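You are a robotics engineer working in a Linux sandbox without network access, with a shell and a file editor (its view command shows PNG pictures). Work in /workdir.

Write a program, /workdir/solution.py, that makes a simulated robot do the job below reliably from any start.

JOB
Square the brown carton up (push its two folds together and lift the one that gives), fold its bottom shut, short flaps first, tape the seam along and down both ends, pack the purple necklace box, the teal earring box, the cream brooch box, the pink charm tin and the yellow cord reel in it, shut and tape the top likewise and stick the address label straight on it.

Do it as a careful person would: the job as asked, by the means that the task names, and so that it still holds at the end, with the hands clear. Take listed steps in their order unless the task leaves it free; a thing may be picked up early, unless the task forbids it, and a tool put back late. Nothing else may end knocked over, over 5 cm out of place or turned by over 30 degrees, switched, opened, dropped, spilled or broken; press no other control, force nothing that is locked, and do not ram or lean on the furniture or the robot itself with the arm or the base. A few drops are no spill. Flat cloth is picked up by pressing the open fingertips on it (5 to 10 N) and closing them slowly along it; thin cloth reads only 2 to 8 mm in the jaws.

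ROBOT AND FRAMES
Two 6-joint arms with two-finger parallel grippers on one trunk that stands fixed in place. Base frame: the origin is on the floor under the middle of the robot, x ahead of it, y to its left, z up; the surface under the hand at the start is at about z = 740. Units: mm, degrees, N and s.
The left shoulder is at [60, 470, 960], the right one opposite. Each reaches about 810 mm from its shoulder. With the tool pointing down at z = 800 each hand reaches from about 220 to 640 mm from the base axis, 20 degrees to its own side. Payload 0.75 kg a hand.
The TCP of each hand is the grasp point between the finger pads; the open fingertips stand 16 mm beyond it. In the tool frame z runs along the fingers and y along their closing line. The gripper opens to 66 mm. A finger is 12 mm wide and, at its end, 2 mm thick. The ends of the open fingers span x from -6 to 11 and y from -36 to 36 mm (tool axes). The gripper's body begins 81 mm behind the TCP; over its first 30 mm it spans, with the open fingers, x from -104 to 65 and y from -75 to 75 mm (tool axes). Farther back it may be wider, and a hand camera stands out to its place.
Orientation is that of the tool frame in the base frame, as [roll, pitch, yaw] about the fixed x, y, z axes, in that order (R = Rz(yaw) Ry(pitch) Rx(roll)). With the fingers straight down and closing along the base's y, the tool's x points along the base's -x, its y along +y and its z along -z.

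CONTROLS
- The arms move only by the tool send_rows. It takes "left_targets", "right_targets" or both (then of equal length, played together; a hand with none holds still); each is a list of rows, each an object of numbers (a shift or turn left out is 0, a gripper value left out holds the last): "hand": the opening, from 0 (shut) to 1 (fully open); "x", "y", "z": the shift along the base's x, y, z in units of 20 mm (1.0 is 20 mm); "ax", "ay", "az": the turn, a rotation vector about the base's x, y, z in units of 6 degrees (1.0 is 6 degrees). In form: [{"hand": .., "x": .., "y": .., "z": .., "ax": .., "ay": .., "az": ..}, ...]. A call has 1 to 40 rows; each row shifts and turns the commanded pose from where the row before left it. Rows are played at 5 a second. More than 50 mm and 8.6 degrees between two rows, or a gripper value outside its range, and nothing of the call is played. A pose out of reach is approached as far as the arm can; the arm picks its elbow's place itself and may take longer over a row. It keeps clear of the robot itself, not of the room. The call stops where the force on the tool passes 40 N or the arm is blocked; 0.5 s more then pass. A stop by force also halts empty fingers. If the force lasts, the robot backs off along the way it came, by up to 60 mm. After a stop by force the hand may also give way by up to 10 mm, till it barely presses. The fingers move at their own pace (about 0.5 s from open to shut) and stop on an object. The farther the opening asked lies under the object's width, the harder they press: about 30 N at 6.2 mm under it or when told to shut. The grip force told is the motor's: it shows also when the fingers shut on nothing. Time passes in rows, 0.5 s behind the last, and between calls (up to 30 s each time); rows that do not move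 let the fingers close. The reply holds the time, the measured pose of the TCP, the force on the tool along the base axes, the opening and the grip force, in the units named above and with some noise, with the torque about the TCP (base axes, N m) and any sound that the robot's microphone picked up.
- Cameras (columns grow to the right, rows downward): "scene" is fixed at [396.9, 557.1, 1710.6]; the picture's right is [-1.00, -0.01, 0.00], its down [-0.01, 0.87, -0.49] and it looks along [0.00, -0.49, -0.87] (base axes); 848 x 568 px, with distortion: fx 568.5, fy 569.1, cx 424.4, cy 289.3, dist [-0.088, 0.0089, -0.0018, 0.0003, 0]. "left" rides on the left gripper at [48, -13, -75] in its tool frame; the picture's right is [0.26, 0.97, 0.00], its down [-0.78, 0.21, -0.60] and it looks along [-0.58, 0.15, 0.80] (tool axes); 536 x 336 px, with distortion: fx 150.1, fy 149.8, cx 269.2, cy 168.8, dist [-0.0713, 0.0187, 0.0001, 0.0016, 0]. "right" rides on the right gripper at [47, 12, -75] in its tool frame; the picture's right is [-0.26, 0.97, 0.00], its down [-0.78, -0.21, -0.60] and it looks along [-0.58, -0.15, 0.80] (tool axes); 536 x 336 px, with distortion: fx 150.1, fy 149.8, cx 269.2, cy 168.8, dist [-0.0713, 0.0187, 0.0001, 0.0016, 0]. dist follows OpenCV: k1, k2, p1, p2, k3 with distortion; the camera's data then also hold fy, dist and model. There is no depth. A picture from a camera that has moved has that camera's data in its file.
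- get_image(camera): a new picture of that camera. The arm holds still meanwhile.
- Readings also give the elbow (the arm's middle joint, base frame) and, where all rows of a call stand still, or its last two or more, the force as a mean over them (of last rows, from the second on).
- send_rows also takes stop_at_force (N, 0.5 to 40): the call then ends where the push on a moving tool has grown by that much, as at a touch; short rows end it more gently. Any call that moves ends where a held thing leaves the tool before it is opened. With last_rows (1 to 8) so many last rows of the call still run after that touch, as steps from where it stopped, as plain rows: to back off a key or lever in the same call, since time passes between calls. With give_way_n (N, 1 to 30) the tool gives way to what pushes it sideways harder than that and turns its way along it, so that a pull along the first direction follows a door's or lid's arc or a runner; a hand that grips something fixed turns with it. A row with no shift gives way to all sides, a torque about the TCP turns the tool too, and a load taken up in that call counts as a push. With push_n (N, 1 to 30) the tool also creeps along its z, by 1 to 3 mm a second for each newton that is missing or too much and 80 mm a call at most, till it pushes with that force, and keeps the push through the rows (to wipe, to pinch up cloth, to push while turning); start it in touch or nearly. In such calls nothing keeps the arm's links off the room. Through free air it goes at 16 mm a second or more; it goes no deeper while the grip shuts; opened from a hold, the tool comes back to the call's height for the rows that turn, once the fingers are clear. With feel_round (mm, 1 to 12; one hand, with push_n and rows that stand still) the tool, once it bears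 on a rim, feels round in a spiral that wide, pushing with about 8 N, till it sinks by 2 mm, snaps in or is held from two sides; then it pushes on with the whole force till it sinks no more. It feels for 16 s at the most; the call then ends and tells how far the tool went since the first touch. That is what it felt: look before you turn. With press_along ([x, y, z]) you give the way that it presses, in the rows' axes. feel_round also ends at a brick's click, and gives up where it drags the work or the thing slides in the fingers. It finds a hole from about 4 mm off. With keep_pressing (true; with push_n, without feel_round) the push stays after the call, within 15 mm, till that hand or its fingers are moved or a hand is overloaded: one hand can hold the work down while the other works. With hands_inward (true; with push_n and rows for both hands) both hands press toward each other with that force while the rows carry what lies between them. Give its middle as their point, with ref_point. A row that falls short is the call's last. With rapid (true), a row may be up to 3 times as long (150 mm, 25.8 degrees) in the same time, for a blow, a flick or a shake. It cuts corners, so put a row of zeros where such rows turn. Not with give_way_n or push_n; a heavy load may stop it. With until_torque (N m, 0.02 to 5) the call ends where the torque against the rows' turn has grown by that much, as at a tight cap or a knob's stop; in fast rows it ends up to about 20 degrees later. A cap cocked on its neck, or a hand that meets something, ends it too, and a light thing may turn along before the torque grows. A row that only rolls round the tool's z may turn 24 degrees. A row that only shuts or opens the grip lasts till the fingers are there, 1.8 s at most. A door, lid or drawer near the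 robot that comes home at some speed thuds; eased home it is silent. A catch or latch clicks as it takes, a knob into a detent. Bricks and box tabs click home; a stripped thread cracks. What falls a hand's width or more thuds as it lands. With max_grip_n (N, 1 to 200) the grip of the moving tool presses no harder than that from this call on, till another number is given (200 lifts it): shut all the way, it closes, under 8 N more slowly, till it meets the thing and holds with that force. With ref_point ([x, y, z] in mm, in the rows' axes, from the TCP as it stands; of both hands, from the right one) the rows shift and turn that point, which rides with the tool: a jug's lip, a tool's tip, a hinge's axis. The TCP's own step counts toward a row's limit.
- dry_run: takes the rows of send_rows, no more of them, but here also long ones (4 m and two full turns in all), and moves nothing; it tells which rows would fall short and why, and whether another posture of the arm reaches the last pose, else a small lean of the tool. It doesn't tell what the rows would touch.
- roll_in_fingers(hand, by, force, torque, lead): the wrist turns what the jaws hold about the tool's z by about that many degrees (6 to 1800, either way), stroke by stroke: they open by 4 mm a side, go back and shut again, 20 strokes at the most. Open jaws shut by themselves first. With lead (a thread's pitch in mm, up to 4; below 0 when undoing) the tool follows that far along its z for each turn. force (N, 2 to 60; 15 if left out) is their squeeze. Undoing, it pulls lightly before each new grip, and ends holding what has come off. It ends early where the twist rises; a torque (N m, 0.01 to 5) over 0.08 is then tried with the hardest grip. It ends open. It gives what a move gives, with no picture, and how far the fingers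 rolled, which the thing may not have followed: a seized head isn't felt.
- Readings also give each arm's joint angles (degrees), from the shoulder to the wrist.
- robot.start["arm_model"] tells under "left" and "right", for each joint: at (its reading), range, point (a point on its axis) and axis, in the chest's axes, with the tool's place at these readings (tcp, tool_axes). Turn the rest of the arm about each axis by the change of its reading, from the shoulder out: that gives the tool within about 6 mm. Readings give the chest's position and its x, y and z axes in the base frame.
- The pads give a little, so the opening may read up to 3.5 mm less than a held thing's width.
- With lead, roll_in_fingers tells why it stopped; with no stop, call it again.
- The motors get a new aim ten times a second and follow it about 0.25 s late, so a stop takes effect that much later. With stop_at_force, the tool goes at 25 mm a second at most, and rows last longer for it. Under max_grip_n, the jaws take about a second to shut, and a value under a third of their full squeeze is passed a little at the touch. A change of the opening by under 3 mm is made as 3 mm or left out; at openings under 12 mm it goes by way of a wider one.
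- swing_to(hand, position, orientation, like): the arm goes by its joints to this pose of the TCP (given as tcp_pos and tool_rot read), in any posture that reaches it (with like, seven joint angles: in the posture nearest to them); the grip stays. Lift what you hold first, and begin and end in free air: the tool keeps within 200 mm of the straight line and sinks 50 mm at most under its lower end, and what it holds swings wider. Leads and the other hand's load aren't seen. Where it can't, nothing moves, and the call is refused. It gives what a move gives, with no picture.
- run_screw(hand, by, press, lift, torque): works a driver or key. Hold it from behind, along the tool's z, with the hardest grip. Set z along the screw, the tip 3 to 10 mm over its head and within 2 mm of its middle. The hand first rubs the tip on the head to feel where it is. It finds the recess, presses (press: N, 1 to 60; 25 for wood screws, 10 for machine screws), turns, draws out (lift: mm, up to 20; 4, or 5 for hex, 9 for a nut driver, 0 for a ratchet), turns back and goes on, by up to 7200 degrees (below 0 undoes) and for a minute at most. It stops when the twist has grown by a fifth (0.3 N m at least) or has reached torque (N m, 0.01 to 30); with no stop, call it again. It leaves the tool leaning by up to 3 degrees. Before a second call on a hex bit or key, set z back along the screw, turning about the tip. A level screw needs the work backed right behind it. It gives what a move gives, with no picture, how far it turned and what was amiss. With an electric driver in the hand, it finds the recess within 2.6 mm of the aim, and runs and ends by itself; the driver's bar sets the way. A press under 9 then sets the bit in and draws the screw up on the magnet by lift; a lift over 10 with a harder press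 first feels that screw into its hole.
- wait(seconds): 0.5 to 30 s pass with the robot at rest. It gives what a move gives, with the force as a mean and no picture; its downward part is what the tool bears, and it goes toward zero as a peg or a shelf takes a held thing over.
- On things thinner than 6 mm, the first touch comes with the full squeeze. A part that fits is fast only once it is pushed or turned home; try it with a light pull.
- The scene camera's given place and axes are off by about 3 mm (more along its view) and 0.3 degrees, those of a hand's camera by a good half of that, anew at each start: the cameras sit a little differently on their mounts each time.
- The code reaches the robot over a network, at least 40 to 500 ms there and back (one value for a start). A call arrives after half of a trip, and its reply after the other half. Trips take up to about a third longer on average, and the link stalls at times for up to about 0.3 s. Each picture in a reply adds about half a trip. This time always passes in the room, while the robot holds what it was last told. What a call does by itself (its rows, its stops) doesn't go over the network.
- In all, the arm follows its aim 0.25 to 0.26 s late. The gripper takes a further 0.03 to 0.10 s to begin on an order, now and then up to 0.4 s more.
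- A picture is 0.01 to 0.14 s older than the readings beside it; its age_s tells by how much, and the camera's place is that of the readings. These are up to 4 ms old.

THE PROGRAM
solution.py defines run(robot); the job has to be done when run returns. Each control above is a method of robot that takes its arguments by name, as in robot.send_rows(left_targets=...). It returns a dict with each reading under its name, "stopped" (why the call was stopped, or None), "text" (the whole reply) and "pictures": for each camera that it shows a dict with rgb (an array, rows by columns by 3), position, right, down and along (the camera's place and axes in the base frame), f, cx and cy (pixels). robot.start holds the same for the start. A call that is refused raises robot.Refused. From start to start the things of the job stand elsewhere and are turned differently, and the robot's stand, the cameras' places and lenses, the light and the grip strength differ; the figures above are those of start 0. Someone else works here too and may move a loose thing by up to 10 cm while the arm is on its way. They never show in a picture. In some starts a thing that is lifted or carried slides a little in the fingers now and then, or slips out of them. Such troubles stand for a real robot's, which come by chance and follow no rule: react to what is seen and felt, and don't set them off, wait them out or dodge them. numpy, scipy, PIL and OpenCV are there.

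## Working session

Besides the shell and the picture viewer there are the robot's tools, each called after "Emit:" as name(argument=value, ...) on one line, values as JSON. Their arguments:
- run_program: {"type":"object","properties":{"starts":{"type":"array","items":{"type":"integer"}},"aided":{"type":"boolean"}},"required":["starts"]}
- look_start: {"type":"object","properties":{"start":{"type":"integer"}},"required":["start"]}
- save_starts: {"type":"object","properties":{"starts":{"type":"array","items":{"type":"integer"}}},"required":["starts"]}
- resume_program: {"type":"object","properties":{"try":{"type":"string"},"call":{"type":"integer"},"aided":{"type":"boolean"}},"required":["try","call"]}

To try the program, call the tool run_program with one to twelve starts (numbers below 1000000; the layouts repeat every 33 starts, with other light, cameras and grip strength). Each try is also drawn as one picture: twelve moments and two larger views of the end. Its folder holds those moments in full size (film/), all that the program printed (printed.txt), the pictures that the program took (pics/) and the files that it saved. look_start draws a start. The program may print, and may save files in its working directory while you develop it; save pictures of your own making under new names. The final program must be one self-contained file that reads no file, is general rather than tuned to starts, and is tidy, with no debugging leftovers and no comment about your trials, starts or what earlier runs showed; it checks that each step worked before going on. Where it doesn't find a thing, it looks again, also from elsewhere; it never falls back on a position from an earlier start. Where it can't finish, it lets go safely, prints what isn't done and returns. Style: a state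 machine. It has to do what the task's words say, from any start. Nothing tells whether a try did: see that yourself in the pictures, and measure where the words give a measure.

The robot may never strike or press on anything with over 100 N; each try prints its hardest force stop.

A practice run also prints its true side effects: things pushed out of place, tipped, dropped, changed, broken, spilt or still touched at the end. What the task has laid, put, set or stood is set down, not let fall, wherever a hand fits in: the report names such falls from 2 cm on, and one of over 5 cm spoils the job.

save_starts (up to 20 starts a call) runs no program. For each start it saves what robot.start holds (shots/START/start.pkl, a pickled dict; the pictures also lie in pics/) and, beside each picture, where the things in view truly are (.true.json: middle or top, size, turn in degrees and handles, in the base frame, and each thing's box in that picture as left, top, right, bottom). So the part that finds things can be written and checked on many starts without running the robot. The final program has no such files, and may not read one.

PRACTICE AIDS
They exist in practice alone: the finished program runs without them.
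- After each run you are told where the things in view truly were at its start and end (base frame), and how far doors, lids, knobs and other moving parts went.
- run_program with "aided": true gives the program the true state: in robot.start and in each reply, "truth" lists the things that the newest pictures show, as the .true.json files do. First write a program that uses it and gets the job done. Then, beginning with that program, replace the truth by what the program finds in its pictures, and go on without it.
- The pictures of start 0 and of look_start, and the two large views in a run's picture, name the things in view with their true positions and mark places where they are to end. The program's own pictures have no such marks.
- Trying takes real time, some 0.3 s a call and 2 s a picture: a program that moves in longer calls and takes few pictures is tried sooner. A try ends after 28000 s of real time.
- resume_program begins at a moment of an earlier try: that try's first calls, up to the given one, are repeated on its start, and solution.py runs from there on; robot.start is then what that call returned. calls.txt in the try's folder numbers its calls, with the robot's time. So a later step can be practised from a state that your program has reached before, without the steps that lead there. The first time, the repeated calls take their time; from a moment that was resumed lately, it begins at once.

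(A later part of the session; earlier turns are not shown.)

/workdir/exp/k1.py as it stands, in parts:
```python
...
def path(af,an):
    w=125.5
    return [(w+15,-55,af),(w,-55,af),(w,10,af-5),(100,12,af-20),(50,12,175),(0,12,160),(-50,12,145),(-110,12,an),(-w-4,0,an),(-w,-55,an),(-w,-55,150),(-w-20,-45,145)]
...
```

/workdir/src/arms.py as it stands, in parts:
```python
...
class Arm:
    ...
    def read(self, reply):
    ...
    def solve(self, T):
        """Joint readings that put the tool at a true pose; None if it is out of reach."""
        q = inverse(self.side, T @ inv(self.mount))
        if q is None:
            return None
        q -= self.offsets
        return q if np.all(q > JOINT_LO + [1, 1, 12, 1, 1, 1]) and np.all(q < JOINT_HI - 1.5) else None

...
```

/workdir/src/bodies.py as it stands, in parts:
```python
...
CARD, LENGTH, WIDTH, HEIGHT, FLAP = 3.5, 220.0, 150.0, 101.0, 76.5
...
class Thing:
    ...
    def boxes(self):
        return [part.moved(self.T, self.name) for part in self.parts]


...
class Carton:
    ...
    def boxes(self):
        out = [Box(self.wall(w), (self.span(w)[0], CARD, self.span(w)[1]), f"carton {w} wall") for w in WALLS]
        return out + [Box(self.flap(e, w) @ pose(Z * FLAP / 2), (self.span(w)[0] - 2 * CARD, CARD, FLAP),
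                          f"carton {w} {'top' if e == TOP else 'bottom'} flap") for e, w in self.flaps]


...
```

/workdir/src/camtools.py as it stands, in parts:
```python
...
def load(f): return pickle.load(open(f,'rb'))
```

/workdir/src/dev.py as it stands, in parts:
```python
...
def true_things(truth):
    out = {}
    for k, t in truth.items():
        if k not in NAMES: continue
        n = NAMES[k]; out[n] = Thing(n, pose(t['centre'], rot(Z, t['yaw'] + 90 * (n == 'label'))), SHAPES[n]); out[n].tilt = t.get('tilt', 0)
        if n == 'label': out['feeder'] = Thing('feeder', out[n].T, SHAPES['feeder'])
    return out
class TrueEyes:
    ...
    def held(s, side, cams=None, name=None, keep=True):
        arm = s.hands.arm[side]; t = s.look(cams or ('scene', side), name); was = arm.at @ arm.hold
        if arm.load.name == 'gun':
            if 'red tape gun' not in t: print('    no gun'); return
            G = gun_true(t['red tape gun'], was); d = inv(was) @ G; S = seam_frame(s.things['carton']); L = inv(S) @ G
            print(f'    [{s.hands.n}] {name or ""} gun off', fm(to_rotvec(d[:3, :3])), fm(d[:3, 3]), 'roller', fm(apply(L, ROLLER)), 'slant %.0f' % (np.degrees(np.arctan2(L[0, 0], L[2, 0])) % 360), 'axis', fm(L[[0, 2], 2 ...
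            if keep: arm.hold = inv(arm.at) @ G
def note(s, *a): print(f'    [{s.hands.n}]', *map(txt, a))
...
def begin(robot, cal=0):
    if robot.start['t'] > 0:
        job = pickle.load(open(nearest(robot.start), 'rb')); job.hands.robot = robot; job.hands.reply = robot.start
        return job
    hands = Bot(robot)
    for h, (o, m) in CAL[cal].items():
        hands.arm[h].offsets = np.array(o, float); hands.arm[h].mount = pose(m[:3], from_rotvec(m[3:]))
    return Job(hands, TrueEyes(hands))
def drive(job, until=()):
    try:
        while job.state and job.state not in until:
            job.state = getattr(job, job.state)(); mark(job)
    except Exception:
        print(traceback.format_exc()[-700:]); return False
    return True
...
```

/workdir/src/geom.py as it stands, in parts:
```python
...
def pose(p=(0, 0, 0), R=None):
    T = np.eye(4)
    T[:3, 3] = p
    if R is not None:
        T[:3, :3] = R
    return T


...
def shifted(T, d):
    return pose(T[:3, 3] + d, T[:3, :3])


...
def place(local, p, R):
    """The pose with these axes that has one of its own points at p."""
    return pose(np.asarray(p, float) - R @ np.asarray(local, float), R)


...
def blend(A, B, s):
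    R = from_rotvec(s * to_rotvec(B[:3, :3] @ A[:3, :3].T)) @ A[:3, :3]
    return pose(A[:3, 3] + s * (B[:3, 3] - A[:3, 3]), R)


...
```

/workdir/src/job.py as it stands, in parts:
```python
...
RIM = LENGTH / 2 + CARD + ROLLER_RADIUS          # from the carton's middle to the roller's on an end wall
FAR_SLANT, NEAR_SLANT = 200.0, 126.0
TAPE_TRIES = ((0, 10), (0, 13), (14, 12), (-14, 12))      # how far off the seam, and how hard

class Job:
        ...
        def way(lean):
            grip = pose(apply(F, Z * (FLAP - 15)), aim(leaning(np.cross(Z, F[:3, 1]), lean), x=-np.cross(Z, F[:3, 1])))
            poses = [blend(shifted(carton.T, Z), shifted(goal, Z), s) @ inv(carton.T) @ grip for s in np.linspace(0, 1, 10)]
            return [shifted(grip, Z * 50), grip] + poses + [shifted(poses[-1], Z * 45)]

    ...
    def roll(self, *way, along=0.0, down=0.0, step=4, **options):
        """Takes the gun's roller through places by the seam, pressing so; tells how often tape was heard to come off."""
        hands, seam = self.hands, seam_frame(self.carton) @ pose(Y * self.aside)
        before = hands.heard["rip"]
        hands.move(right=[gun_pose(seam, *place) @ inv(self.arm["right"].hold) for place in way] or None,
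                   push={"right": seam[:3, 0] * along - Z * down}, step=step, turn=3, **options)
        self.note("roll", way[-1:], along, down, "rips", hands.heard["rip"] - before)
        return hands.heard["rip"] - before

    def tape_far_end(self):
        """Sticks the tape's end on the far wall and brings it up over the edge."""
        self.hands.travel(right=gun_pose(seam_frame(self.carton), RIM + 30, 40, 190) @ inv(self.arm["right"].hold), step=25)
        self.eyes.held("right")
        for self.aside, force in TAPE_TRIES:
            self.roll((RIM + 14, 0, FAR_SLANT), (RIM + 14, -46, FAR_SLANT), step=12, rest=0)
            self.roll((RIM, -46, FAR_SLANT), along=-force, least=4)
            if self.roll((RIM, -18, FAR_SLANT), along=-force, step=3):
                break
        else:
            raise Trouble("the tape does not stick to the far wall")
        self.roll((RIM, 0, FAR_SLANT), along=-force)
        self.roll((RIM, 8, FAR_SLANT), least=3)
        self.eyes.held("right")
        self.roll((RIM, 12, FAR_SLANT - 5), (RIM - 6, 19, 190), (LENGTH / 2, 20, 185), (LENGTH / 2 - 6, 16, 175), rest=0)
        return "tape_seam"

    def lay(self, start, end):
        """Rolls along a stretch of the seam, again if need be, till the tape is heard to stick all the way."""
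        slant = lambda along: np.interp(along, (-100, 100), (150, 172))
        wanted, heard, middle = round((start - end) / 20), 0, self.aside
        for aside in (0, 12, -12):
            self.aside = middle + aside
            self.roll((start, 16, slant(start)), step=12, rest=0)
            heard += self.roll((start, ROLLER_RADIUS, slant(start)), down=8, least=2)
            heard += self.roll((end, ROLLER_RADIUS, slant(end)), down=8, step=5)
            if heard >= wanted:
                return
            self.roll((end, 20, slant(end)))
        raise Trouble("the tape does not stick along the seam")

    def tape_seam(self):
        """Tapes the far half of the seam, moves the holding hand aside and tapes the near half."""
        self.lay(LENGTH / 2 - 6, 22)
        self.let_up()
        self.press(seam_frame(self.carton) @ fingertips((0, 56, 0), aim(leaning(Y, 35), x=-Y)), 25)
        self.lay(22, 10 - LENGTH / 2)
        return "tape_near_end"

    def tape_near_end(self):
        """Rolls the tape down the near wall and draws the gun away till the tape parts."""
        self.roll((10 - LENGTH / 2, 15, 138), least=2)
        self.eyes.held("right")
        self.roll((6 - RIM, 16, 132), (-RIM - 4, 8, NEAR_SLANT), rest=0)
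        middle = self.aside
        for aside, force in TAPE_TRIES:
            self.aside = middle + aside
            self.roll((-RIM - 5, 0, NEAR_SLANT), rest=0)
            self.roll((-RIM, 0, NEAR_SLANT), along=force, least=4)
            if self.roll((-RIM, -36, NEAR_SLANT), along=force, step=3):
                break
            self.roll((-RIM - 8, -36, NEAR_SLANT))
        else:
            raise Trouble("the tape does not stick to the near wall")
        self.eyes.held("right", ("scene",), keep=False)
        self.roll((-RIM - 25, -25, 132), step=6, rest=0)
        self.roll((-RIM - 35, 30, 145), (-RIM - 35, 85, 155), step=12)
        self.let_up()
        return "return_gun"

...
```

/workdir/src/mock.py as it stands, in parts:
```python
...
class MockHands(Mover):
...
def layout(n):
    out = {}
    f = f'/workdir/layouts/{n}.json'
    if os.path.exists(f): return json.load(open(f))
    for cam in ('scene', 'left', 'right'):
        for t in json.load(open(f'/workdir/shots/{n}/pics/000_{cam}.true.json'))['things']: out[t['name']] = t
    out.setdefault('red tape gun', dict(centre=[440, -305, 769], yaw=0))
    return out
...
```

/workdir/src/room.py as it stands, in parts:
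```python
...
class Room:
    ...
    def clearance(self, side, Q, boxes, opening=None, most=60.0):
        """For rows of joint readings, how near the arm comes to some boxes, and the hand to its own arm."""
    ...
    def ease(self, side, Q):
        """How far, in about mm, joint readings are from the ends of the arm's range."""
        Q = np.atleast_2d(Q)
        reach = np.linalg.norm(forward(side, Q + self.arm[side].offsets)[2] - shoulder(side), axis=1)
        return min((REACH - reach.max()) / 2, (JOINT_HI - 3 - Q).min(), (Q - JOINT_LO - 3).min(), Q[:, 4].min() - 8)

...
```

Emit:
resume_program(try="064_start0", call=100, aided=true)

```text
start 0: the program ran to its end; ended at 250 s after 23 calls; force stops 0; side effects: order carton back bottom is still touched; order carton front bottom is still touched; order gun is still touched; picture: runs/072_start0/film.png
truly, at the start (base frame, mm): brown carton middle [484.0, 89.0, 742.0], turned -87.0 degrees; purple necklace box middle [355.0, 327.0, 765.0], turned 92.0 degrees; teal earring box middle [459.0, 288.0, 767.0], turned 92.0 degrees; cream brooch box middle [451.0, 381.0, 766.0], turned 92.0 degrees; pink charm tin middle [558.0, 296.0, 768.0], turned 95.0 degrees; yellow cord reel middle [551.0, 390.0, 769.0], turned 95.0 degrees; address label middle [405.0, -452.0, 815.0], turned -93.0 degrees; brown carton back bottom flap middle [402.0, -65.0, 751.0], turned to 0.0 degrees (shut 90.0, open 0.0); brown carton back wall middle [491.0, -61.0, 751.0], turned to 178.0 degrees (shut 90.0, open 0.0); brown carton front bottom flap middle [396.0, 85.0, 742.0], turned to 0.0 degrees (shut 90.0, open 0.0); brown carton left bottom flap middle [398.0, 120.0, 748.0], turned to 0.0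 degrees (shut 90.0, open 0.0); brown carton back top flap middle [580.0, -57.0, 751.0], turned to 0.0 degrees (shut 90.0, open 0.0); brown carton left wall middle [483.0, 124.0, 748.0], turned to 2.0 degrees (shut 90.0, open 0.0); red tape gun middle [450.0, -293.0, 769.0], turned -3.0 degrees; grey project board middle [460.0, 336.0, 745.0], turned 95.0 degrees; brown carton front top flap middle [573.0, 92.0, 742.0], turned to 0.0 degrees (shut 90.0, open 0.0)
truly, at the end (base frame, mm): brown carton middle [318.0, -93.0, 866.0], turned -30.0 degrees; purple necklace box middle [355.0, 327.0, 765.0], turned 92.0 degrees; brown carton inside top [356.0, -27.0, 911.0], turned -30.0 degrees; teal earring box middle [459.0, 288.0, 767.0], turned 92.0 degrees; cream brooch box middle [451.0, 381.0, 766.0], turned 92.0 degrees; pink charm tin middle [558.0, 296.0, 768.0], turned 95.0 degrees; yellow cord reel middle [551.0, 390.0, 769.0], turned 95.0 degrees; address label middle [405.0, -452.0, 815.0], turned -93.0 degrees; brown carton left bottom flap middle [295.0, 7.0, 910.0], turned to 95.3 degrees (shut 90.0, open 0.0); brown carton front bottom flap middle [337.0, -60.0, 917.0], turned to 90.4 degrees (shut 90.0, open 0.0); brown carton back bottom flap middle [381.0, 3.0, 917.0], turned to 89.8 degrees (shut 90.0, open 0.0); brown carton left wall middle [263.0, 28.0, 866.0], turned to 87.4 degrees (shut 90.0, open 0.0); red tape gun middle [544.0, -130.0, 1036.0], turned 151.0 degrees; brown carton back wall middle [401.0, 36.0, 866.0], turned to 92.6 degrees (shut 90.0, open 0.0); brown carton right bottom flap middle [424.0, -65.0, 911.0], turned to 93.4 degrees (shut 90.0, open 0.0); brown carton left top flap middle [263.0, 28.0, 781.0], turned to 0.0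 degrees (shut 90.0, open 0.0)
truly, parts that move: brown carton back bottom flap turns from 90 (shut) to 0 (open) degrees: 0 at the start, 0 to 89.8 on the way, 89.8 at the end; brown carton back wall turns from 90 (shut) to 0 (open) degrees: 178 at the start, 92.6 to 178 on the way, 92.6 at the end; brown carton front bottom flap turns from 90 (shut) to 0 (open) degrees: 0 at the start, 0 to 90.4 on the way, 90.4 at the end; brown carton left bottom flap turns from 90 (shut) to 0 (open) degrees: 0 at the start, 0 to 95.3 on the way, 95.3 at the end; brown carton back top flap turns from 90 (shut) to 0 (open) degrees: 0 at the start, 0 to 0 on the way, 0 at the end; brown carton left wall turns from 90 (shut) to 0 (open) degrees: 2 at the start, 2 to 87.4 on the way, 87.4 at the end; brown carton front top flap turns from 90 (shut) to 0 (open) degrees: 0 at the start, 0 to 0 on the way, 0 at the end; brown carton right bottom flap turns from 90 (shut) to 0 (open) degrees: 93.4 at the start, 93.4 to 93.4 on the way, 93.4 at the end
    [103]  gun off -2,1,-1 2,-2,3 roller 150,-1,40 slant 191 axis 2,-1 j=22
[104] ((139, -46, 200),) (0, 0) rip 0 F 18,25,0 T -0.3,-0.0,0.2 e -0,0,-7 j 21.8
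[105] ((125, -46, 200),) (-10, 0) rip 0 F 18,22,-2 T 0.2,-0.7,-0.1 e -11,6,-4 j 21.8
    [106]  gun off 3,0,4 -0,3,-0 roller 127,5,-58 slant 195 axis -1,1 j=22
[107] t=235 tape
[108] ((125, -40, 200),) (-10, 0) rip 0 F 4,1,-13 T 0.4,-0.8,-0.1 e -12,7,-2 j 21.8
    [109]  gun off 1,-0,3 -0,2,0 roller 125,5,-50 slant 196 axis 1,0 j=22
[110] ((125, -34, 200),) (-10, 0) rip 0 F 0,-3,-12 T 0.4,-0.7,-0.1 e -13,7,-1 j 21.8
    [111]  gun off 2,-0,4 -0,3,0 roller 128,5,-45 slant 194 axis 1,0 j=22
[112] ((125, -28, 200),) (-10, 0) rip 0 F -1,-8,-13 T 0.5,-0.7,-0.2 e -13,6,-3 j 21.8
    [113]  gun off 0,-0,4 0,3,-1 roller 128,4,-41 slant 194 axis 2,0 j=22
[114] ((125, -22, 200),) (-10, 0) rip 0 F -7,-16,-13 T 0.4,-0.8,-0.1 e -13,7,-3 j 21.8
    [115]  gun off 1,-0,4 -0,3,-0 roller 128,5,-35 slant 194 axis 1,0 j=22
[116] ((125, -16, 200),) (-10, 0) rip 0 F -10,-21,-13 T 0.4,-0.7,-0.1 e -14,6,1 j 21.8
    [117]  gun off 2,-0,4 -0,2,-0 roller 126,4,-24 slant 195 axis 1,0 j=22
[118] ((125, -10, 200),) (-10, 0) rip 0 F -11,-22,-14 T 0.4,-0.7,-0.1 e -14,7,0 j 21.8
    [119]  gun off 2,-0,4 0,3,0 roller 126,4,-19 slant 195 axis 1,0 j=22
[120] ((125, -4, 200),) (-10, 0) rip 0 F -11,-22,-14 T 0.5,-0.7,-0.1 e -14,7,0 j 21.8
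    [121]  gun off 1,-0,4 -1,2,0 roller 127,4,-13 slant 194 axis 1,0 j=22
[122] ((125, 2, 200),) (-10, 0) rip 0 F -12,-23,-15 T 0.5,-0.7,-0.1 e -14,7,0 j 21.8
    [123]  gun off 1,0,4 0,2,-0 roller 125,5,-6 slant 195 axis 2,-0 j=22
```

```bash
cd /workdir
cd src; python3 - <<'E'
s=open('job.py').read()
s=s.replace("TAPE_TRIES = ((0, 10), (0, 13), (14, 12), (-14, 12))      # how far off the seam, and how hard","TAPE_TRIES = ((0, 0), (0, 4), (14, 2), (-14, 2))         # how far off the seam, and how much harder")
s=s.replace("""        for self.aside, force in TAPE_TRIES:
            self.roll((RIM + 14, 0, FAR_SLANT), (RIM + 14, -46, FAR_SLANT), step=12, rest=0)
            self.roll((RIM, -46, FAR_SLANT), along=-force, least=4)
            if self.roll((RIM, -18, FAR_SLANT), along=-force, step=3):
                break
""","""        for self.aside, more in TAPE_TRIES:
            force = 17 + more
            self.roll((RIM + 25, 0, FAR_SLANT), (RIM + 25, -38, FAR_SLANT), step=12, rest=0)
            heard = self.roll((RIM, -38, FAR_SLANT), along=-force, least=6)
            self.eyes.held("right", ("scene",), keep=False)
            if heard + self.roll((RIM, -10, FAR_SLANT), along=-force, step=3):
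                break
""")
s=s.replace("""        self.roll((RIM, 0, FAR_SLANT), along=-force)
        self.roll((RIM, 8, FAR_SLANT), least=3)
        self.eyes.held("right")
        self.roll((RIM, 12, FAR_SLANT - 5), (RIM - 6, 19, 190), (LENGTH / 2, 20, 185), (LENGTH / 2 - 6, 16, 175), rest=0)
""","""        self.roll((RIM, 2, FAR_SLANT), along=-force)
        self.eyes.held("right", ("scene",), keep=False)
        self.roll((RIM - 10, 10, FAR_SLANT), least=4)
        self.eyes.held("right")
        self.roll((RIM + 2, 10, 192), (RIM - 6, 19, 188), (LENGTH / 2, 20, 183), (LENGTH / 2 - 6, 16, 175), rest=0)
""")
s=s.replace("""        for aside, force in TAPE_TRIES:
            self.aside = middle + aside
            self.roll((-RIM - 5, 0, NEAR_SLANT), rest=0)
            self.roll((-RIM, 0, NEAR_SLANT), along=force, least=4)
            if self.roll((-RIM, -36, NEAR_SLANT), along=force, step=3):
                break
            self.roll((-RIM - 8, -36, NEAR_SLANT))
""","""        for aside, more in TAPE_TRIES:
            self.aside, force = middle + aside, 13 + more
            self.roll((-RIM - 5, -6, NEAR_SLANT), rest=0)
            heard = self.roll((-RIM, -6, NEAR_SLANT), along=force, least=5)
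            self.eyes.held("right", ("scene",), keep=False)
            if heard + self.roll((-RIM, -34, NEAR_SLANT), along=force, step=3):
                break
            self.roll((-RIM - 8, -34, NEAR_SLANT))
""")
s=s.replace("""self.note("roll", way[-1:], along, down, "rips", hands.heard["rip"] - before)""","""self.note("roll", way[-1:], along, down, "rips", hands.heard["rip"] - before, "T", self.arm["right"].torque @ seam[:3, 1])""")
s=s.replace("FAR_SLANT, NEAR_SLANT = 200.0, 126.0","FAR_SLANT, NEAR_SLANT = 205.0, 124.0")
open('job.py','w').write(s)
E
cd /workdir; cat > solution.py <<'E'
import sys; sys.path[:0]=['/workdir/src','/workdir/exp']
from dev import *
def run(robot):
    j=begin(robot); j.aside=0; j.state='tape_far_end'; drive(j,('flip',))
E
```

```text
(no output)
```

Emit:
resume_program(try="064_start0", call=100, aided=true)

```text
start 0: the program ran to its end; ended at 323 s after 40 calls; force stops 0; side effects: order carton back bottom is still touched; order gun is still touched; picture: runs/073_start0/film.png
truly, at the start (base frame, mm): brown carton middle [484.0, 89.0, 742.0], turned -87.0 degrees; purple necklace box middle [355.0, 327.0, 765.0], turned 92.0 degrees; teal earring box middle [459.0, 288.0, 767.0], turned 92.0 degrees; cream brooch box middle [451.0, 381.0, 766.0], turned 92.0 degrees; pink charm tin middle [558.0, 296.0, 768.0], turned 95.0 degrees; yellow cord reel middle [551.0, 390.0, 769.0], turned 95.0 degrees; address label middle [405.0, -452.0, 815.0], turned -93.0 degrees; brown carton back bottom flap middle [402.0, -65.0, 751.0], turned to 0.0 degrees (shut 90.0, open 0.0); brown carton back wall middle [491.0, -61.0, 751.0], turned to 178.0 degrees (shut 90.0, open 0.0); brown carton front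 bottom flap middle [396.0, 85.0, 742.0], turned to 0.0 degrees (shut 90.0, open 0.0); brown carton left bottom flap middle [398.0, 120.0, 748.0], turned to 0.0 degrees (shut 90.0, open 0.0); brown carton back top flap middle [580.0, -57.0, 751.0], turned to 0.0 degrees (shut 90.0, open 0.0); brown carton left wall middle [483.0, 124.0, 748.0], turned to 2.0 degrees (shut 90.0, open 0.0); red tape gun middle [450.0, -293.0, 769.0], turned -3.0 degrees; grey project board middle [460.0, 336.0, 745.0], turned 95.0 degrees; brown carton front top flap middle [573.0, 92.0, 742.0], turned to 0.0 degrees (shut 90.0, open 0.0)
truly, at the end (base frame, mm): brown carton middle [316.0, -93.0, 866.0], turned -31.0 degrees; purple necklace box middle [355.0, 327.0, 765.0], turned 92.0 degrees; brown carton inside top [355.0, -27.0, 911.0], turned -31.0 degrees; teal earring box middle [459.0, 288.0, 767.0], turned 92.0 degrees; cream brooch box middle [451.0, 381.0, 766.0], turned 92.0 degrees; pink charm tin middle [558.0, 296.0, 768.0], turned 95.0 degrees; yellow cord reel middle [551.0, 390.0, 769.0], turned 95.0 degrees; address label middle [405.0, -452.0, 815.0], turned -93.0 degrees; brown carton back bottom flap middle [381.0, 3.0, 917.0], turned to 90.4 degrees (shut 90.0, open 0.0); brown carton back wall middle [400.0, 36.0, 866.0], turned to 92.6 degrees (shut 90.0, open 0.0); red tape gun middle [172.0, 97.0, 1018.0], turned -32.0 degrees; brown carton right bottom flap middle [422.0, -65.0, 911.0], turned to 93.3 degrees (shut 90.0, open 0.0); brown carton left bottom flap middle [294.0, 8.0, 910.0], turned to 95.3 degrees (shut 90.0, open 0.0); brown carton front bottom flap middle [335.0, -60.0, 917.0], turned to 90.4 degrees (shut 90.0, open 0.0); brown carton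 right wall middle [454.0, -86.0, 866.0], turned to 87.4 degrees (shut 90.0, open 0.0); brown carton left wall middle [262.0, 29.0, 866.0], turned to 87.4 degrees (shut 90.0, open 0.0)
truly, parts that move: brown carton back bottom flap turns from 90 (shut) to 0 (open) degrees: 0 at the start, 0 to 90.4 on the way, 90.4 at the end; brown carton back wall turns from 90 (shut) to 0 (open) degrees: 178 at the start, 92.6 to 178 on the way, 92.6 at the end; brown carton front bottom flap turns from 90 (shut) to 0 (open) degrees: 0 at the start, 0 to 90.4 on the way, 90.4 at the end; brown carton left bottom flap turns from 90 (shut) to 0 (open) degrees: 0 at the start, 0 to 95.3 on the way, 95.3 at the end; brown carton back top flap turns from 90 (shut) to 0 (open) degrees: 0 at the start, 0 to 0 on the way, 0 at the end; brown carton left wall turns from 90 (shut) to 0 (open) degrees: 2 at the start, 2 to 87.4 on the way, 87.4 at the end; brown carton front top flap turns from 90 (shut) to 0 (open) degrees: 0 at the start, 0 to 0 on the way, 0 at the end; brown carton right bottom flap turns from 90 (shut) to 0 (open) degrees: 93.4 at the start, 93.3 to 93.4 on the way, 93.3 at the end
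104] roll ((150.0, -38, 205.0),) 0.0 0.0 rips 0 T -0.0
    [105] roll ((125.0, -38, 205.0),) -17 0.0 rips 1 T -1.0
    [106]  gun off 1,-0,7 -1,5,0 roller 127,3,-57 slant 197 axis 3,0 j=22
    [107] roll ((125.0, -10, 205.0),) -17 0.0 rips 1 T -1.0
    [108] roll ((125.0, 2, 205.0),) -17 0.0 rips 1 T -1.0
    [109]  gun off 2,-0,8 -0,6,-0 roller 128,8,-14 slant 196 axis 3,0 j=22
    [110] roll ((115.0, 10, 205.0),) 0.0 0.0 rips 0 T 0.2
    [112]  gun off 0,-0,6 -0,5,0 roller 128,1,-9 slant 199 axis -0,1 j=22
    [113] roll ((104.0, 16, 175),) 0.0 0.0 rips 0 T 0.3
[114] t=251 tape_seam
    [115] roll ((104.0, 16, 172.0),) 0.0 0.0 rips 0 T 0.3
    [116] roll ((104.0, 11.5, 172.0),) 0.0 8 rips 1 T 0.1
    [117] roll ((22, 11.5, 163.42),) 0.0 8 rips 3 T 0.0
    [123] roll ((22, 16, 163.42),) 0.0 0.0 rips 0 T 0.0
    [124] roll ((22, 11.5, 163.42),) 0.0 8 rips 0 T 0.1
    [125] roll ((-100.0, 11.5, 150.0),) 0.0 8 rips 4 T 0.2
    [126] roll ((-100.0, 20, 150.0),) 0.0 0.0 rips 0 T 0.1
    [127] heard: snap
    [127] roll ((22, 16, 163.42),) 0.0 0.0 rips 0 T 0.1
    [128] roll ((22, 11.5, 163.42),) 0.0 8 rips 1 T 0.1
    [129] roll ((-100.0, 11.5, 150.0),) 0.0 8 rips 5 T 0.2
[130] t=304 tape_near_end
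    [131] roll ((-100.0, 15, 138),) 0.0 0.0 rips 0 T 0.5
    [133]  gun off 2,-1,-5 -2,-1,1 roller -123,13,10 slant 144 axis -2,-1 j=22
    [134] roll ((-129.0, 8, 124.0),) 0.0 0.0 rips 0 T 0.4
    [135] roll ((-130.0, -6, 124.0),) 0.0 0.0 rips 0 T 0.3
    [136] roll ((-125.0, -6, 124.0),) 13 0.0 rips 1 T 0.8
    [137]  gun off 1,-1,-5 2,-3,1 roller -128,13,-23 slant 131 axis -3,-1 j=22
    [138] roll ((-125.0, -34, 124.0),) 13 0.0 rips 1 T 0.8
    [139]  gun off 1,-1,-6 2,-4,1 roller -129,13,-49 slant 132 axis -4,-1 j=22
    [140] roll ((-150.0, -25, 132),) 0.0 0.0 rips 0 T 0.2
155), step=12)
    ~~~~~~~~~^^^^^^^^^^^^^^^^^^^^^^^^^^^^^^^^^^^^^^^^^^^^^^^^^^^^^
  File "/workdir/src/job.py", line 290, in roll
    hands.move(right=[gun_pose(seam, *place) @ inv(self.arm["right"].hold) for place in way] or None,
    ~~~~~~~~~~^^^^^^^^^^^^^^^^^^^^^^^^^^^^^^^^^^^^^^^^^^^^^^^^^^^^^^^^^^^^^^^^^^^^^^^^^^^^^^^^^^^^^^^
               push={"right": seam[:3, 0] * along - Z * down}, step=step, turn=3, **options)
               ^^^^^^^^^^^^^^^^^^^^^^^^^^^^^^^^^^^^^^^^^^^^^^^^^^^^^^^^^^^^^^^^^^^^^^^^^^^^^
  File "/workdir/src/arms.py", line 177, in move
    raise Trouble(f"the {s} hand cannot reach {np.round(T[:3, 3])}")
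arms.Trouble: the right hand cannot reach [ 189.  104. 1193.]
```

```bash
cd /workdir
cd src; python3 - <<'E'
s=open('job.py').read()
s=s.replace("wanted, heard, middle = round((start - end) / 20), 0, self.aside","wanted, heard, middle = round((start - end) / 20) - 1, 0, self.aside")
s=s.replace("down=8, least=2)","down=10, least=2)").replace("down=8, step=5)","down=10, step=3.4)")
s=s.replace("""        self.lay(22, 10 - LENGTH / 2)""","""        self.eyes.held("right")
        self.lay(22, 10 - LENGTH / 2)""")
s=s.replace("self.roll((-RIM, -34, NEAR_SLANT), along=force, step=3)","self.roll((-RIM, -46, NEAR_SLANT), along=force, step=3)").replace("self.roll((-RIM - 8, -34, NEAR_SLANT))","self.roll((-RIM - 8, -46, NEAR_SLANT))")
s=s.replace("self.roll((-RIM - 35, 30, 145), (-RIM - 35, 85, 155), step=12)","self.roll((-RIM - 30, 20, 142), (-RIM - 10, 60, 155), step=12)")
open('job.py','w').write(s)
E
cd /workdir; cat > solution.py <<'E'
import sys; sys.path[:0]=['/workdir/src','/workdir/exp']
from dev import *
def run(robot):
    j=begin(robot); drive(j,('flip',))
E
```

```text
(no output)
```

Emit:
resume_program(try="073_start0", call=114, aided=true)

```text
start 0: the program ran to its end; ended at 351 s after 45 calls; force stops 0; side effects: none; picture: runs/074_start0/film.png
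truly, at the start (base frame, mm): brown carton middle [484.0, 89.0, 742.0], turned -87.0 degrees; purple necklace box middle [355.0, 327.0, 765.0], turned 92.0 degrees; teal earring box middle [459.0, 288.0, 767.0], turned 92.0 degrees; cream brooch box middle [451.0, 381.0, 766.0], turned 92.0 degrees; pink charm tin middle [558.0, 296.0, 768.0], turned 95.0 degrees; yellow cord reel middle [551.0, 390.0, 769.0], turned 95.0 degrees; address label middle [405.0, -452.0, 815.0], turned -93.0 degrees; brown carton back bottom flap middle [402.0, -65.0, 751.0], turned to 0.0 degrees (shut 90.0, open 0.0); brown carton back wall middle [491.0, -61.0, 751.0], turned to 178.0 degrees (shut 90.0, open 0.0); brown carton front bottom flap middle [396.0, 85.0, 742.0], turned to 0.0 degrees (shut 90.0, open 0.0); brown carton left bottom flap middle [398.0, 120.0, 748.0], turned to 0.0 degrees (shut 90.0, open 0.0); brown carton back top flap middle [580.0, -57.0, 751.0], turned to 0.0 degrees (shut 90.0, open 0.0); brown carton left wall middle [483.0, 124.0, 748.0], turned to 2.0 degrees (shut 90.0, open 0.0); red tape gun middle [450.0, -293.0, 769.0], turned -3.0 degrees; grey project board middle [460.0, 336.0, 745.0], turned 95.0 degrees; brown carton front top flap middle [573.0, 92.0, 742.0], turned to 0.0 degrees (shut 90.0, open 0.0)
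truly, at the end (base frame, mm): brown carton middle [317.0, -93.0, 866.0], turned -30.0 degrees; purple necklace box middle [355.0, 327.0, 765.0], turned 92.0 degrees; brown carton inside top [356.0, -27.0, 911.0], turned -30.0 degrees; teal earring box middle [459.0, 288.0, 767.0], turned 92.0 degrees; cream brooch box middle [451.0, 381.0, 766.0], turned 92.0 degrees; pink charm tin middle [558.0, 296.0, 768.0], turned 95.0 degrees; yellow cord reel middle [551.0, 390.0, 769.0], turned 95.0 degrees; address label middle [405.0, -452.0, 815.0], turned -93.0 degrees; red tape gun middle [463.0, -294.0, 769.0], turned -5.0 degrees; label feeder middle [431.0, -453.0, 777.0], turned -93.0 degrees; brown carton right wall middle [455.0, -85.0, 866.0], turned to 87.4 degrees (shut 90.0, open 0.0); brown carton right top flap middle [455.0, -85.0, 782.0], turned to 0.1 degrees (shut 90.0, open 0.0); brown carton front top flap middle [317.0, -93.0, 778.0], turned to 0.5 degrees (shut 90.0, open 0.0); brown carton right bottom flap middle [423.0, -64.0, 911.0], turned to 93.3 degrees (shut 90.0, open 0.0); brown carton front bottom flap middle [337.0, -60.0, 917.0], turned to 90.4 degrees (shut 90.0, open 0.0); brown carton back bottom flap middle [381.0, 3.0, 917.0], turned to 90.4 degrees (shut 90.0, open 0.0)
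truly, parts that move: brown carton back bottom flap turns from 90 (shut) to 0 (open) degrees: 0 at the start, 0 to 90.4 on the way, 90.4 at the end; brown carton back wall turns from 90 (shut) to 0 (open) degrees: 178 at the start, 92.6 to 178 on the way, 92.6 at the end; brown carton front bottom flap turns from 90 (shut) to 0 (open) degrees: 0 at the start, 0 to 90.4 on the way, 90.4 at the end; brown carton left bottom flap turns from 90 (shut) to 0 (open) degrees: 0 at the start, 0 to 95.3 on the way, 95.3 at the end; brown carton back top flap turns from 90 (shut) to 0 (open) degrees: 0 at the start, 0 to 1.7 on the way, 1.7 at the end; brown carton left wall turns from 90 (shut) to 0 (open) degrees: 2 at the start, 2 to 87.4 on the way, 87.4 at the end; brown carton front top flap turns from 90 (shut) to 0 (open) degrees: 0 at the start, 0 to 0.5 on the way, 0.5 at the end; brown carton right bottom flap turns from 90 (shut) to 0 (open) degrees: 93.4 at the start, 93.3 to 93.4 on the way, 93.3 at the end
    [115] roll ((104.0, 16, 172.0),) 0.0 0.0 rips 0 T 0.2
    [116] roll ((104.0, 11.5, 172.0),) 0.0 10 rips 1 T 0.1
    [117] roll ((22, 11.5, 163.42),) 0.0 10 rips 5 T -0.0
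    [124]  gun off 1,0,-3 -2,-1,0 roller 13,-0,12 slant 166 axis -1,-0 j=22
    [125] roll ((22, 16, 163.42),) 0.0 0.0 rips 0 T 0.2
    [126] roll ((22, 11.5, 163.42),) 0.0 10 rips 0 T 0.2
    [128] roll ((-100.0, 11.5, 150.0),) 0.0 10 rips 6 T -0.2
[129] t=297 tape_near_end
    [130] roll ((-100.0, 15, 138),) 0.0 0.0 rips 0 T 0.5
    [132]  gun off 1,-1,-2 0,1,1 roller -110,3,12 slant 141 axis -2,-1 j=22
    [133] roll ((-129.0, 8, 124.0),) 0.0 0.0 rips 0 T 0.6
    [134] roll ((-130.0, -6, 124.0),) 0.0 0.0 rips 0 T 0.4
    [135] roll ((-125.0, -6, 124.0),) 13 0.0 rips 1 T 0.8
    [136]  gun off 0,0,-5 2,-3,-0 roller -126,5,-23 slant 131 axis -2,-1 j=22
    [137] roll ((-125.0, -46, 124.0),) 13 0.0 rips 1 T 0.7
    [138]  gun off 0,-0,-6 2,-5,0 roller -127,5,-62 slant 132 axis -3,-1 j=22
    [139] roll ((-150.0, -25, 132),) 0.0 0.0 rips 0 T 0.2
    [140] heard: snap
    [140] roll ((-135.0, 60, 155),) 0.0 0.0 rips 0 T 0.0
[142] t=323 return_gun
    [146]  gun off 0,-0,-4 6,-6,-3 roller 373,-162,-92 slant 97 axis 5,57 j=22
[159] t=350 flip
```

```bash
cd /workdir
cat > exp/f1.py <<'E'
import sys; sys.path[:0]=['/workdir/src']
from mock import *
hands=MockHands(pickle.load(open('/workdir/shots/0/start.pkl','rb'))); room=hands.room
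room.things.update(true_things(layout(0)))
def clasp(F,side,rho,tilt):
    s=SIDE[side]; R=rot(Y,rho)@aim(-Y*s,x=Z)@rot(Y,-tilt)
    edge=9 if tilt>0 else -4
    return F@place((edge,0,16),Y*s*78.5+rot(Y,rho)@Z*(edge-2.5),R)
print(clasp(np.eye(4),'left',0,40)[:3,2],clasp(np.eye(4),'right',0,40)[:3,2])
def path(side,A,M,B,rho,t0,t1,d):
    P=[]
    fa=pose((*A[:2],866),rot(Z,A[2])); fm_=pose((*M[:2],940),rot(Z,M[2])); fb=pose((*B[:2],792),rot(Z,B[2]))
    for s in np.linspace(0,1,5): P.append(clasp(shifted(blend(fa,fm_,s),Z*0),side,rho,t0*(1-s**2)))
    for r in np.linspace(0,180,7)[1:]: P.append(clasp(fm_,side,rho+d*r,0))
    for s in np.linspace(0,1,5)[1:]: P.append(clasp(blend(fm_,fb,s),side,rho+d*180,t1*(1-(1-s)**2)))
    return P
def score(side,P):
    arm=hands.arm[side]; Q=[arm.solve(T) for T in P]
    if any(q is None for q in Q): return -99
    Q=np.array(Q)
    if np.abs(np.diff(Q,axis=0)).max()>65: return -98
    r=min(room.ease(side,Q),Q[:,4].min()-15)
    return min(r,room.clearance(side,Q,room.boxes()).min()) if r>0 else r
if __name__=='__main__':
  for A,B in (((356,-27,-31),(360,20,-30)),((356,-27,-31),(370,20,-15)),((356,-27,-31),(380,10,0)),((380,0,0),(380,10,0))):
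    for M in ((400,0,0),(400,0,15),(400,-30,30)):
      for d in (1,-1):
        o=[]
        for side in SIDE:
            c=[(round(score(side,path(side,A,M,B,rho,t0,t1,d))),rho,t0,t1) for rho in range(-180,180,30) for t0 in (-45,-30,30,45) for t1 in (-40,40)]
            o.append(sorted(c)[::-1][:2])
        print(A,B,M,d,o)
E
python3 exp/f1.py
```

```text
[ 0.  -0.8 -0.6] [ 0.   0.8 -0.6]
(356, -27, -31) (360, 20, -30) (400, 0, 0) 1 [[(10, -180, -30, 40), (10, -180, -45, 40)], [(23, -150, -30, 40), (20, -150, -45, 40)]]
(356, -27, -31) (360, 20, -30) (400, 0, 0) -1 [[(22, 0, 45, -40), (22, 0, 30, -40)], [(20, 30, 45, -40), (20, 30, 30, -40)]]
(356, -27, -31) (360, 20, -30) (400, 0, 15) 1 [[(10, -180, -30, 40), (10, -180, -45, 40)], [(23, -150, -30, 40), (20, -150, -45, 40)]]
(356, -27, -31) (360, 20, -30) (400, 0, 15) -1 [[(11, 0, 45, -40), (11, 0, 30, -40)], [(20, 30, 45, -40), (20, 30, 30, -40)]]
(356, -27, -31) (360, 20, -30) (400, -30, 30) 1 [[(1, -60, 45, -40), (1, -60, 30, -40)], [(16, -150, -30, 40), (16, -150, -45, 40)]]
(356, -27, -31) (360, 20, -30) (400, -30, 30) -1 [[(1, 120, -30, 40), (1, 120, -45, 40)], [(16, 30, 45, -40), (16, 30, 30, -40)]]
(356, -27, -31) (370, 20, -15) (400, 0, 0) 1 [[(7, -60, 45, -40), (7, -60, 30, -40)], [(29, -150, -30, 40), (20, -150, -45, 40)]]
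(356, -27, -31) (370, 20, -15) (400, 0, 0) -1 [[(25, 0, 45, -40), (22, 0, 30, -40)], [(20, 30, 45, -40), (20, 30, 30, -40)]]
(356, -27, -31) (370, 20, -15) (400, 0, 15) 1 [[(7, -60, 45, -40), (7, -60, 30, -40)], [(26, -150, -30, 40), (20, -150, -45, 40)]]
(356, -27, -31) (370, 20, -15) (400, 0, 15) -1 [[(11, 0, 45, -40), (11, 0, 30, -40)], [(20, 30, 45, -40), (20, 30, 30, -40)]]
(356, -27, -31) (370, 20, -15) (400, -30, 30) 1 [[(0, -150, -45, 40), (-1, -120, 45, 40)], [(16, -150, -30, 40), (16, -150, -45, 40)]]
(356, -27, -31) (370, 20, -15) (400, -30, 30) -1 [[(1, 30, 45, -40), (1, 30, 30, -40)], [(16, 30, 45, -40), (16, 30, 30, -40)]]
(356, -27, -31) (380, 10, 0) (400, 0, 0) 1 [[(11, -180, -30, 40), (11, -180, -45, 40)], [(23, -150, -30, 40), (20, -150, -45, 40)]]
(356, -27, -31) (380, 10, 0) (400, 0, 0) -1 [[(25, 0, 45, -40), (22, 0, 30, -40)], [(20, 30, 45, -40), (20, 30, 30, -40)]]
(356, -27, -31) (380, 10, 0) (400, 0, 15) 1 [[(11, -180, -30, 40), (11, -180, -45, 40)], [(23, -150, -30, 40), (20, -150, -45, 40)]]
(356, -27, -31) (380, 10, 0) (400, 0, 15) -1 [[(11, 0, 45, -40), (11, 0, 30, -40)], [(20, 30, 45, -40), (20, 30, 30, -40)]]
(356, -27, -31) (380, 10, 0) (400, -30, 30) 1 [[(1, -30, 45, -40), (1, -30, 30, -40)], [(15, -150, -30, 40), (15, -150, -45, 40)]]
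(356, -27, -31) (380, 10, 0) (400, -30, 30) -1 [[(1, 30, 45, -40), (1, 30, 30, -40)], [(16, 30, 45, -40), (16, 30, 30, -40)]]
(380, 0, 0) (380, 10, 0) (400, 0, 0) 1 [[(11, -150, -30, 40), (11, -150, -45, 40)], [(23, -150, -30, 40), (23, -150, -45, 40)]]
(380, 0, 0) (380, 10, 0) (400, 0, 0) -1 [[(25, 0, 30, -40), (24, 30, 45, -40)], [(23, 30, 45, -40), (23, 30, 30, -40)]]
(380, 0, 0) (380, 10, 0) (400, 0, 15) 1 [[(11, -150, -30, 40), (11, -150, -45, 40)], [(23, -150, -30, 40), (23, -150, -45, 40)]]
(380, 0, 0) (380, 10, 0) (400, 0, 15) -1 [[(24, 30, 45, -40), (24, 30, 30, -40)], [(23, 30, 45, -40), (23, 30, 30, -40)]]
(380, 0, 0) (380, 10, 0) (400, -30, 30) 1 [[(1, -30, 30, -40), (1, -120, -30, 40)], [(16, -180, -30, 40), (16, -180, -45, 40)]]
(380, 0, 0) (380, 10, 0) (400, -30, 30) -1 [[(1, 60, 45, -40), (1, 60, 30, -40)], [(16, 30, 45, -40), (16, 30, 30, -40)]]
```

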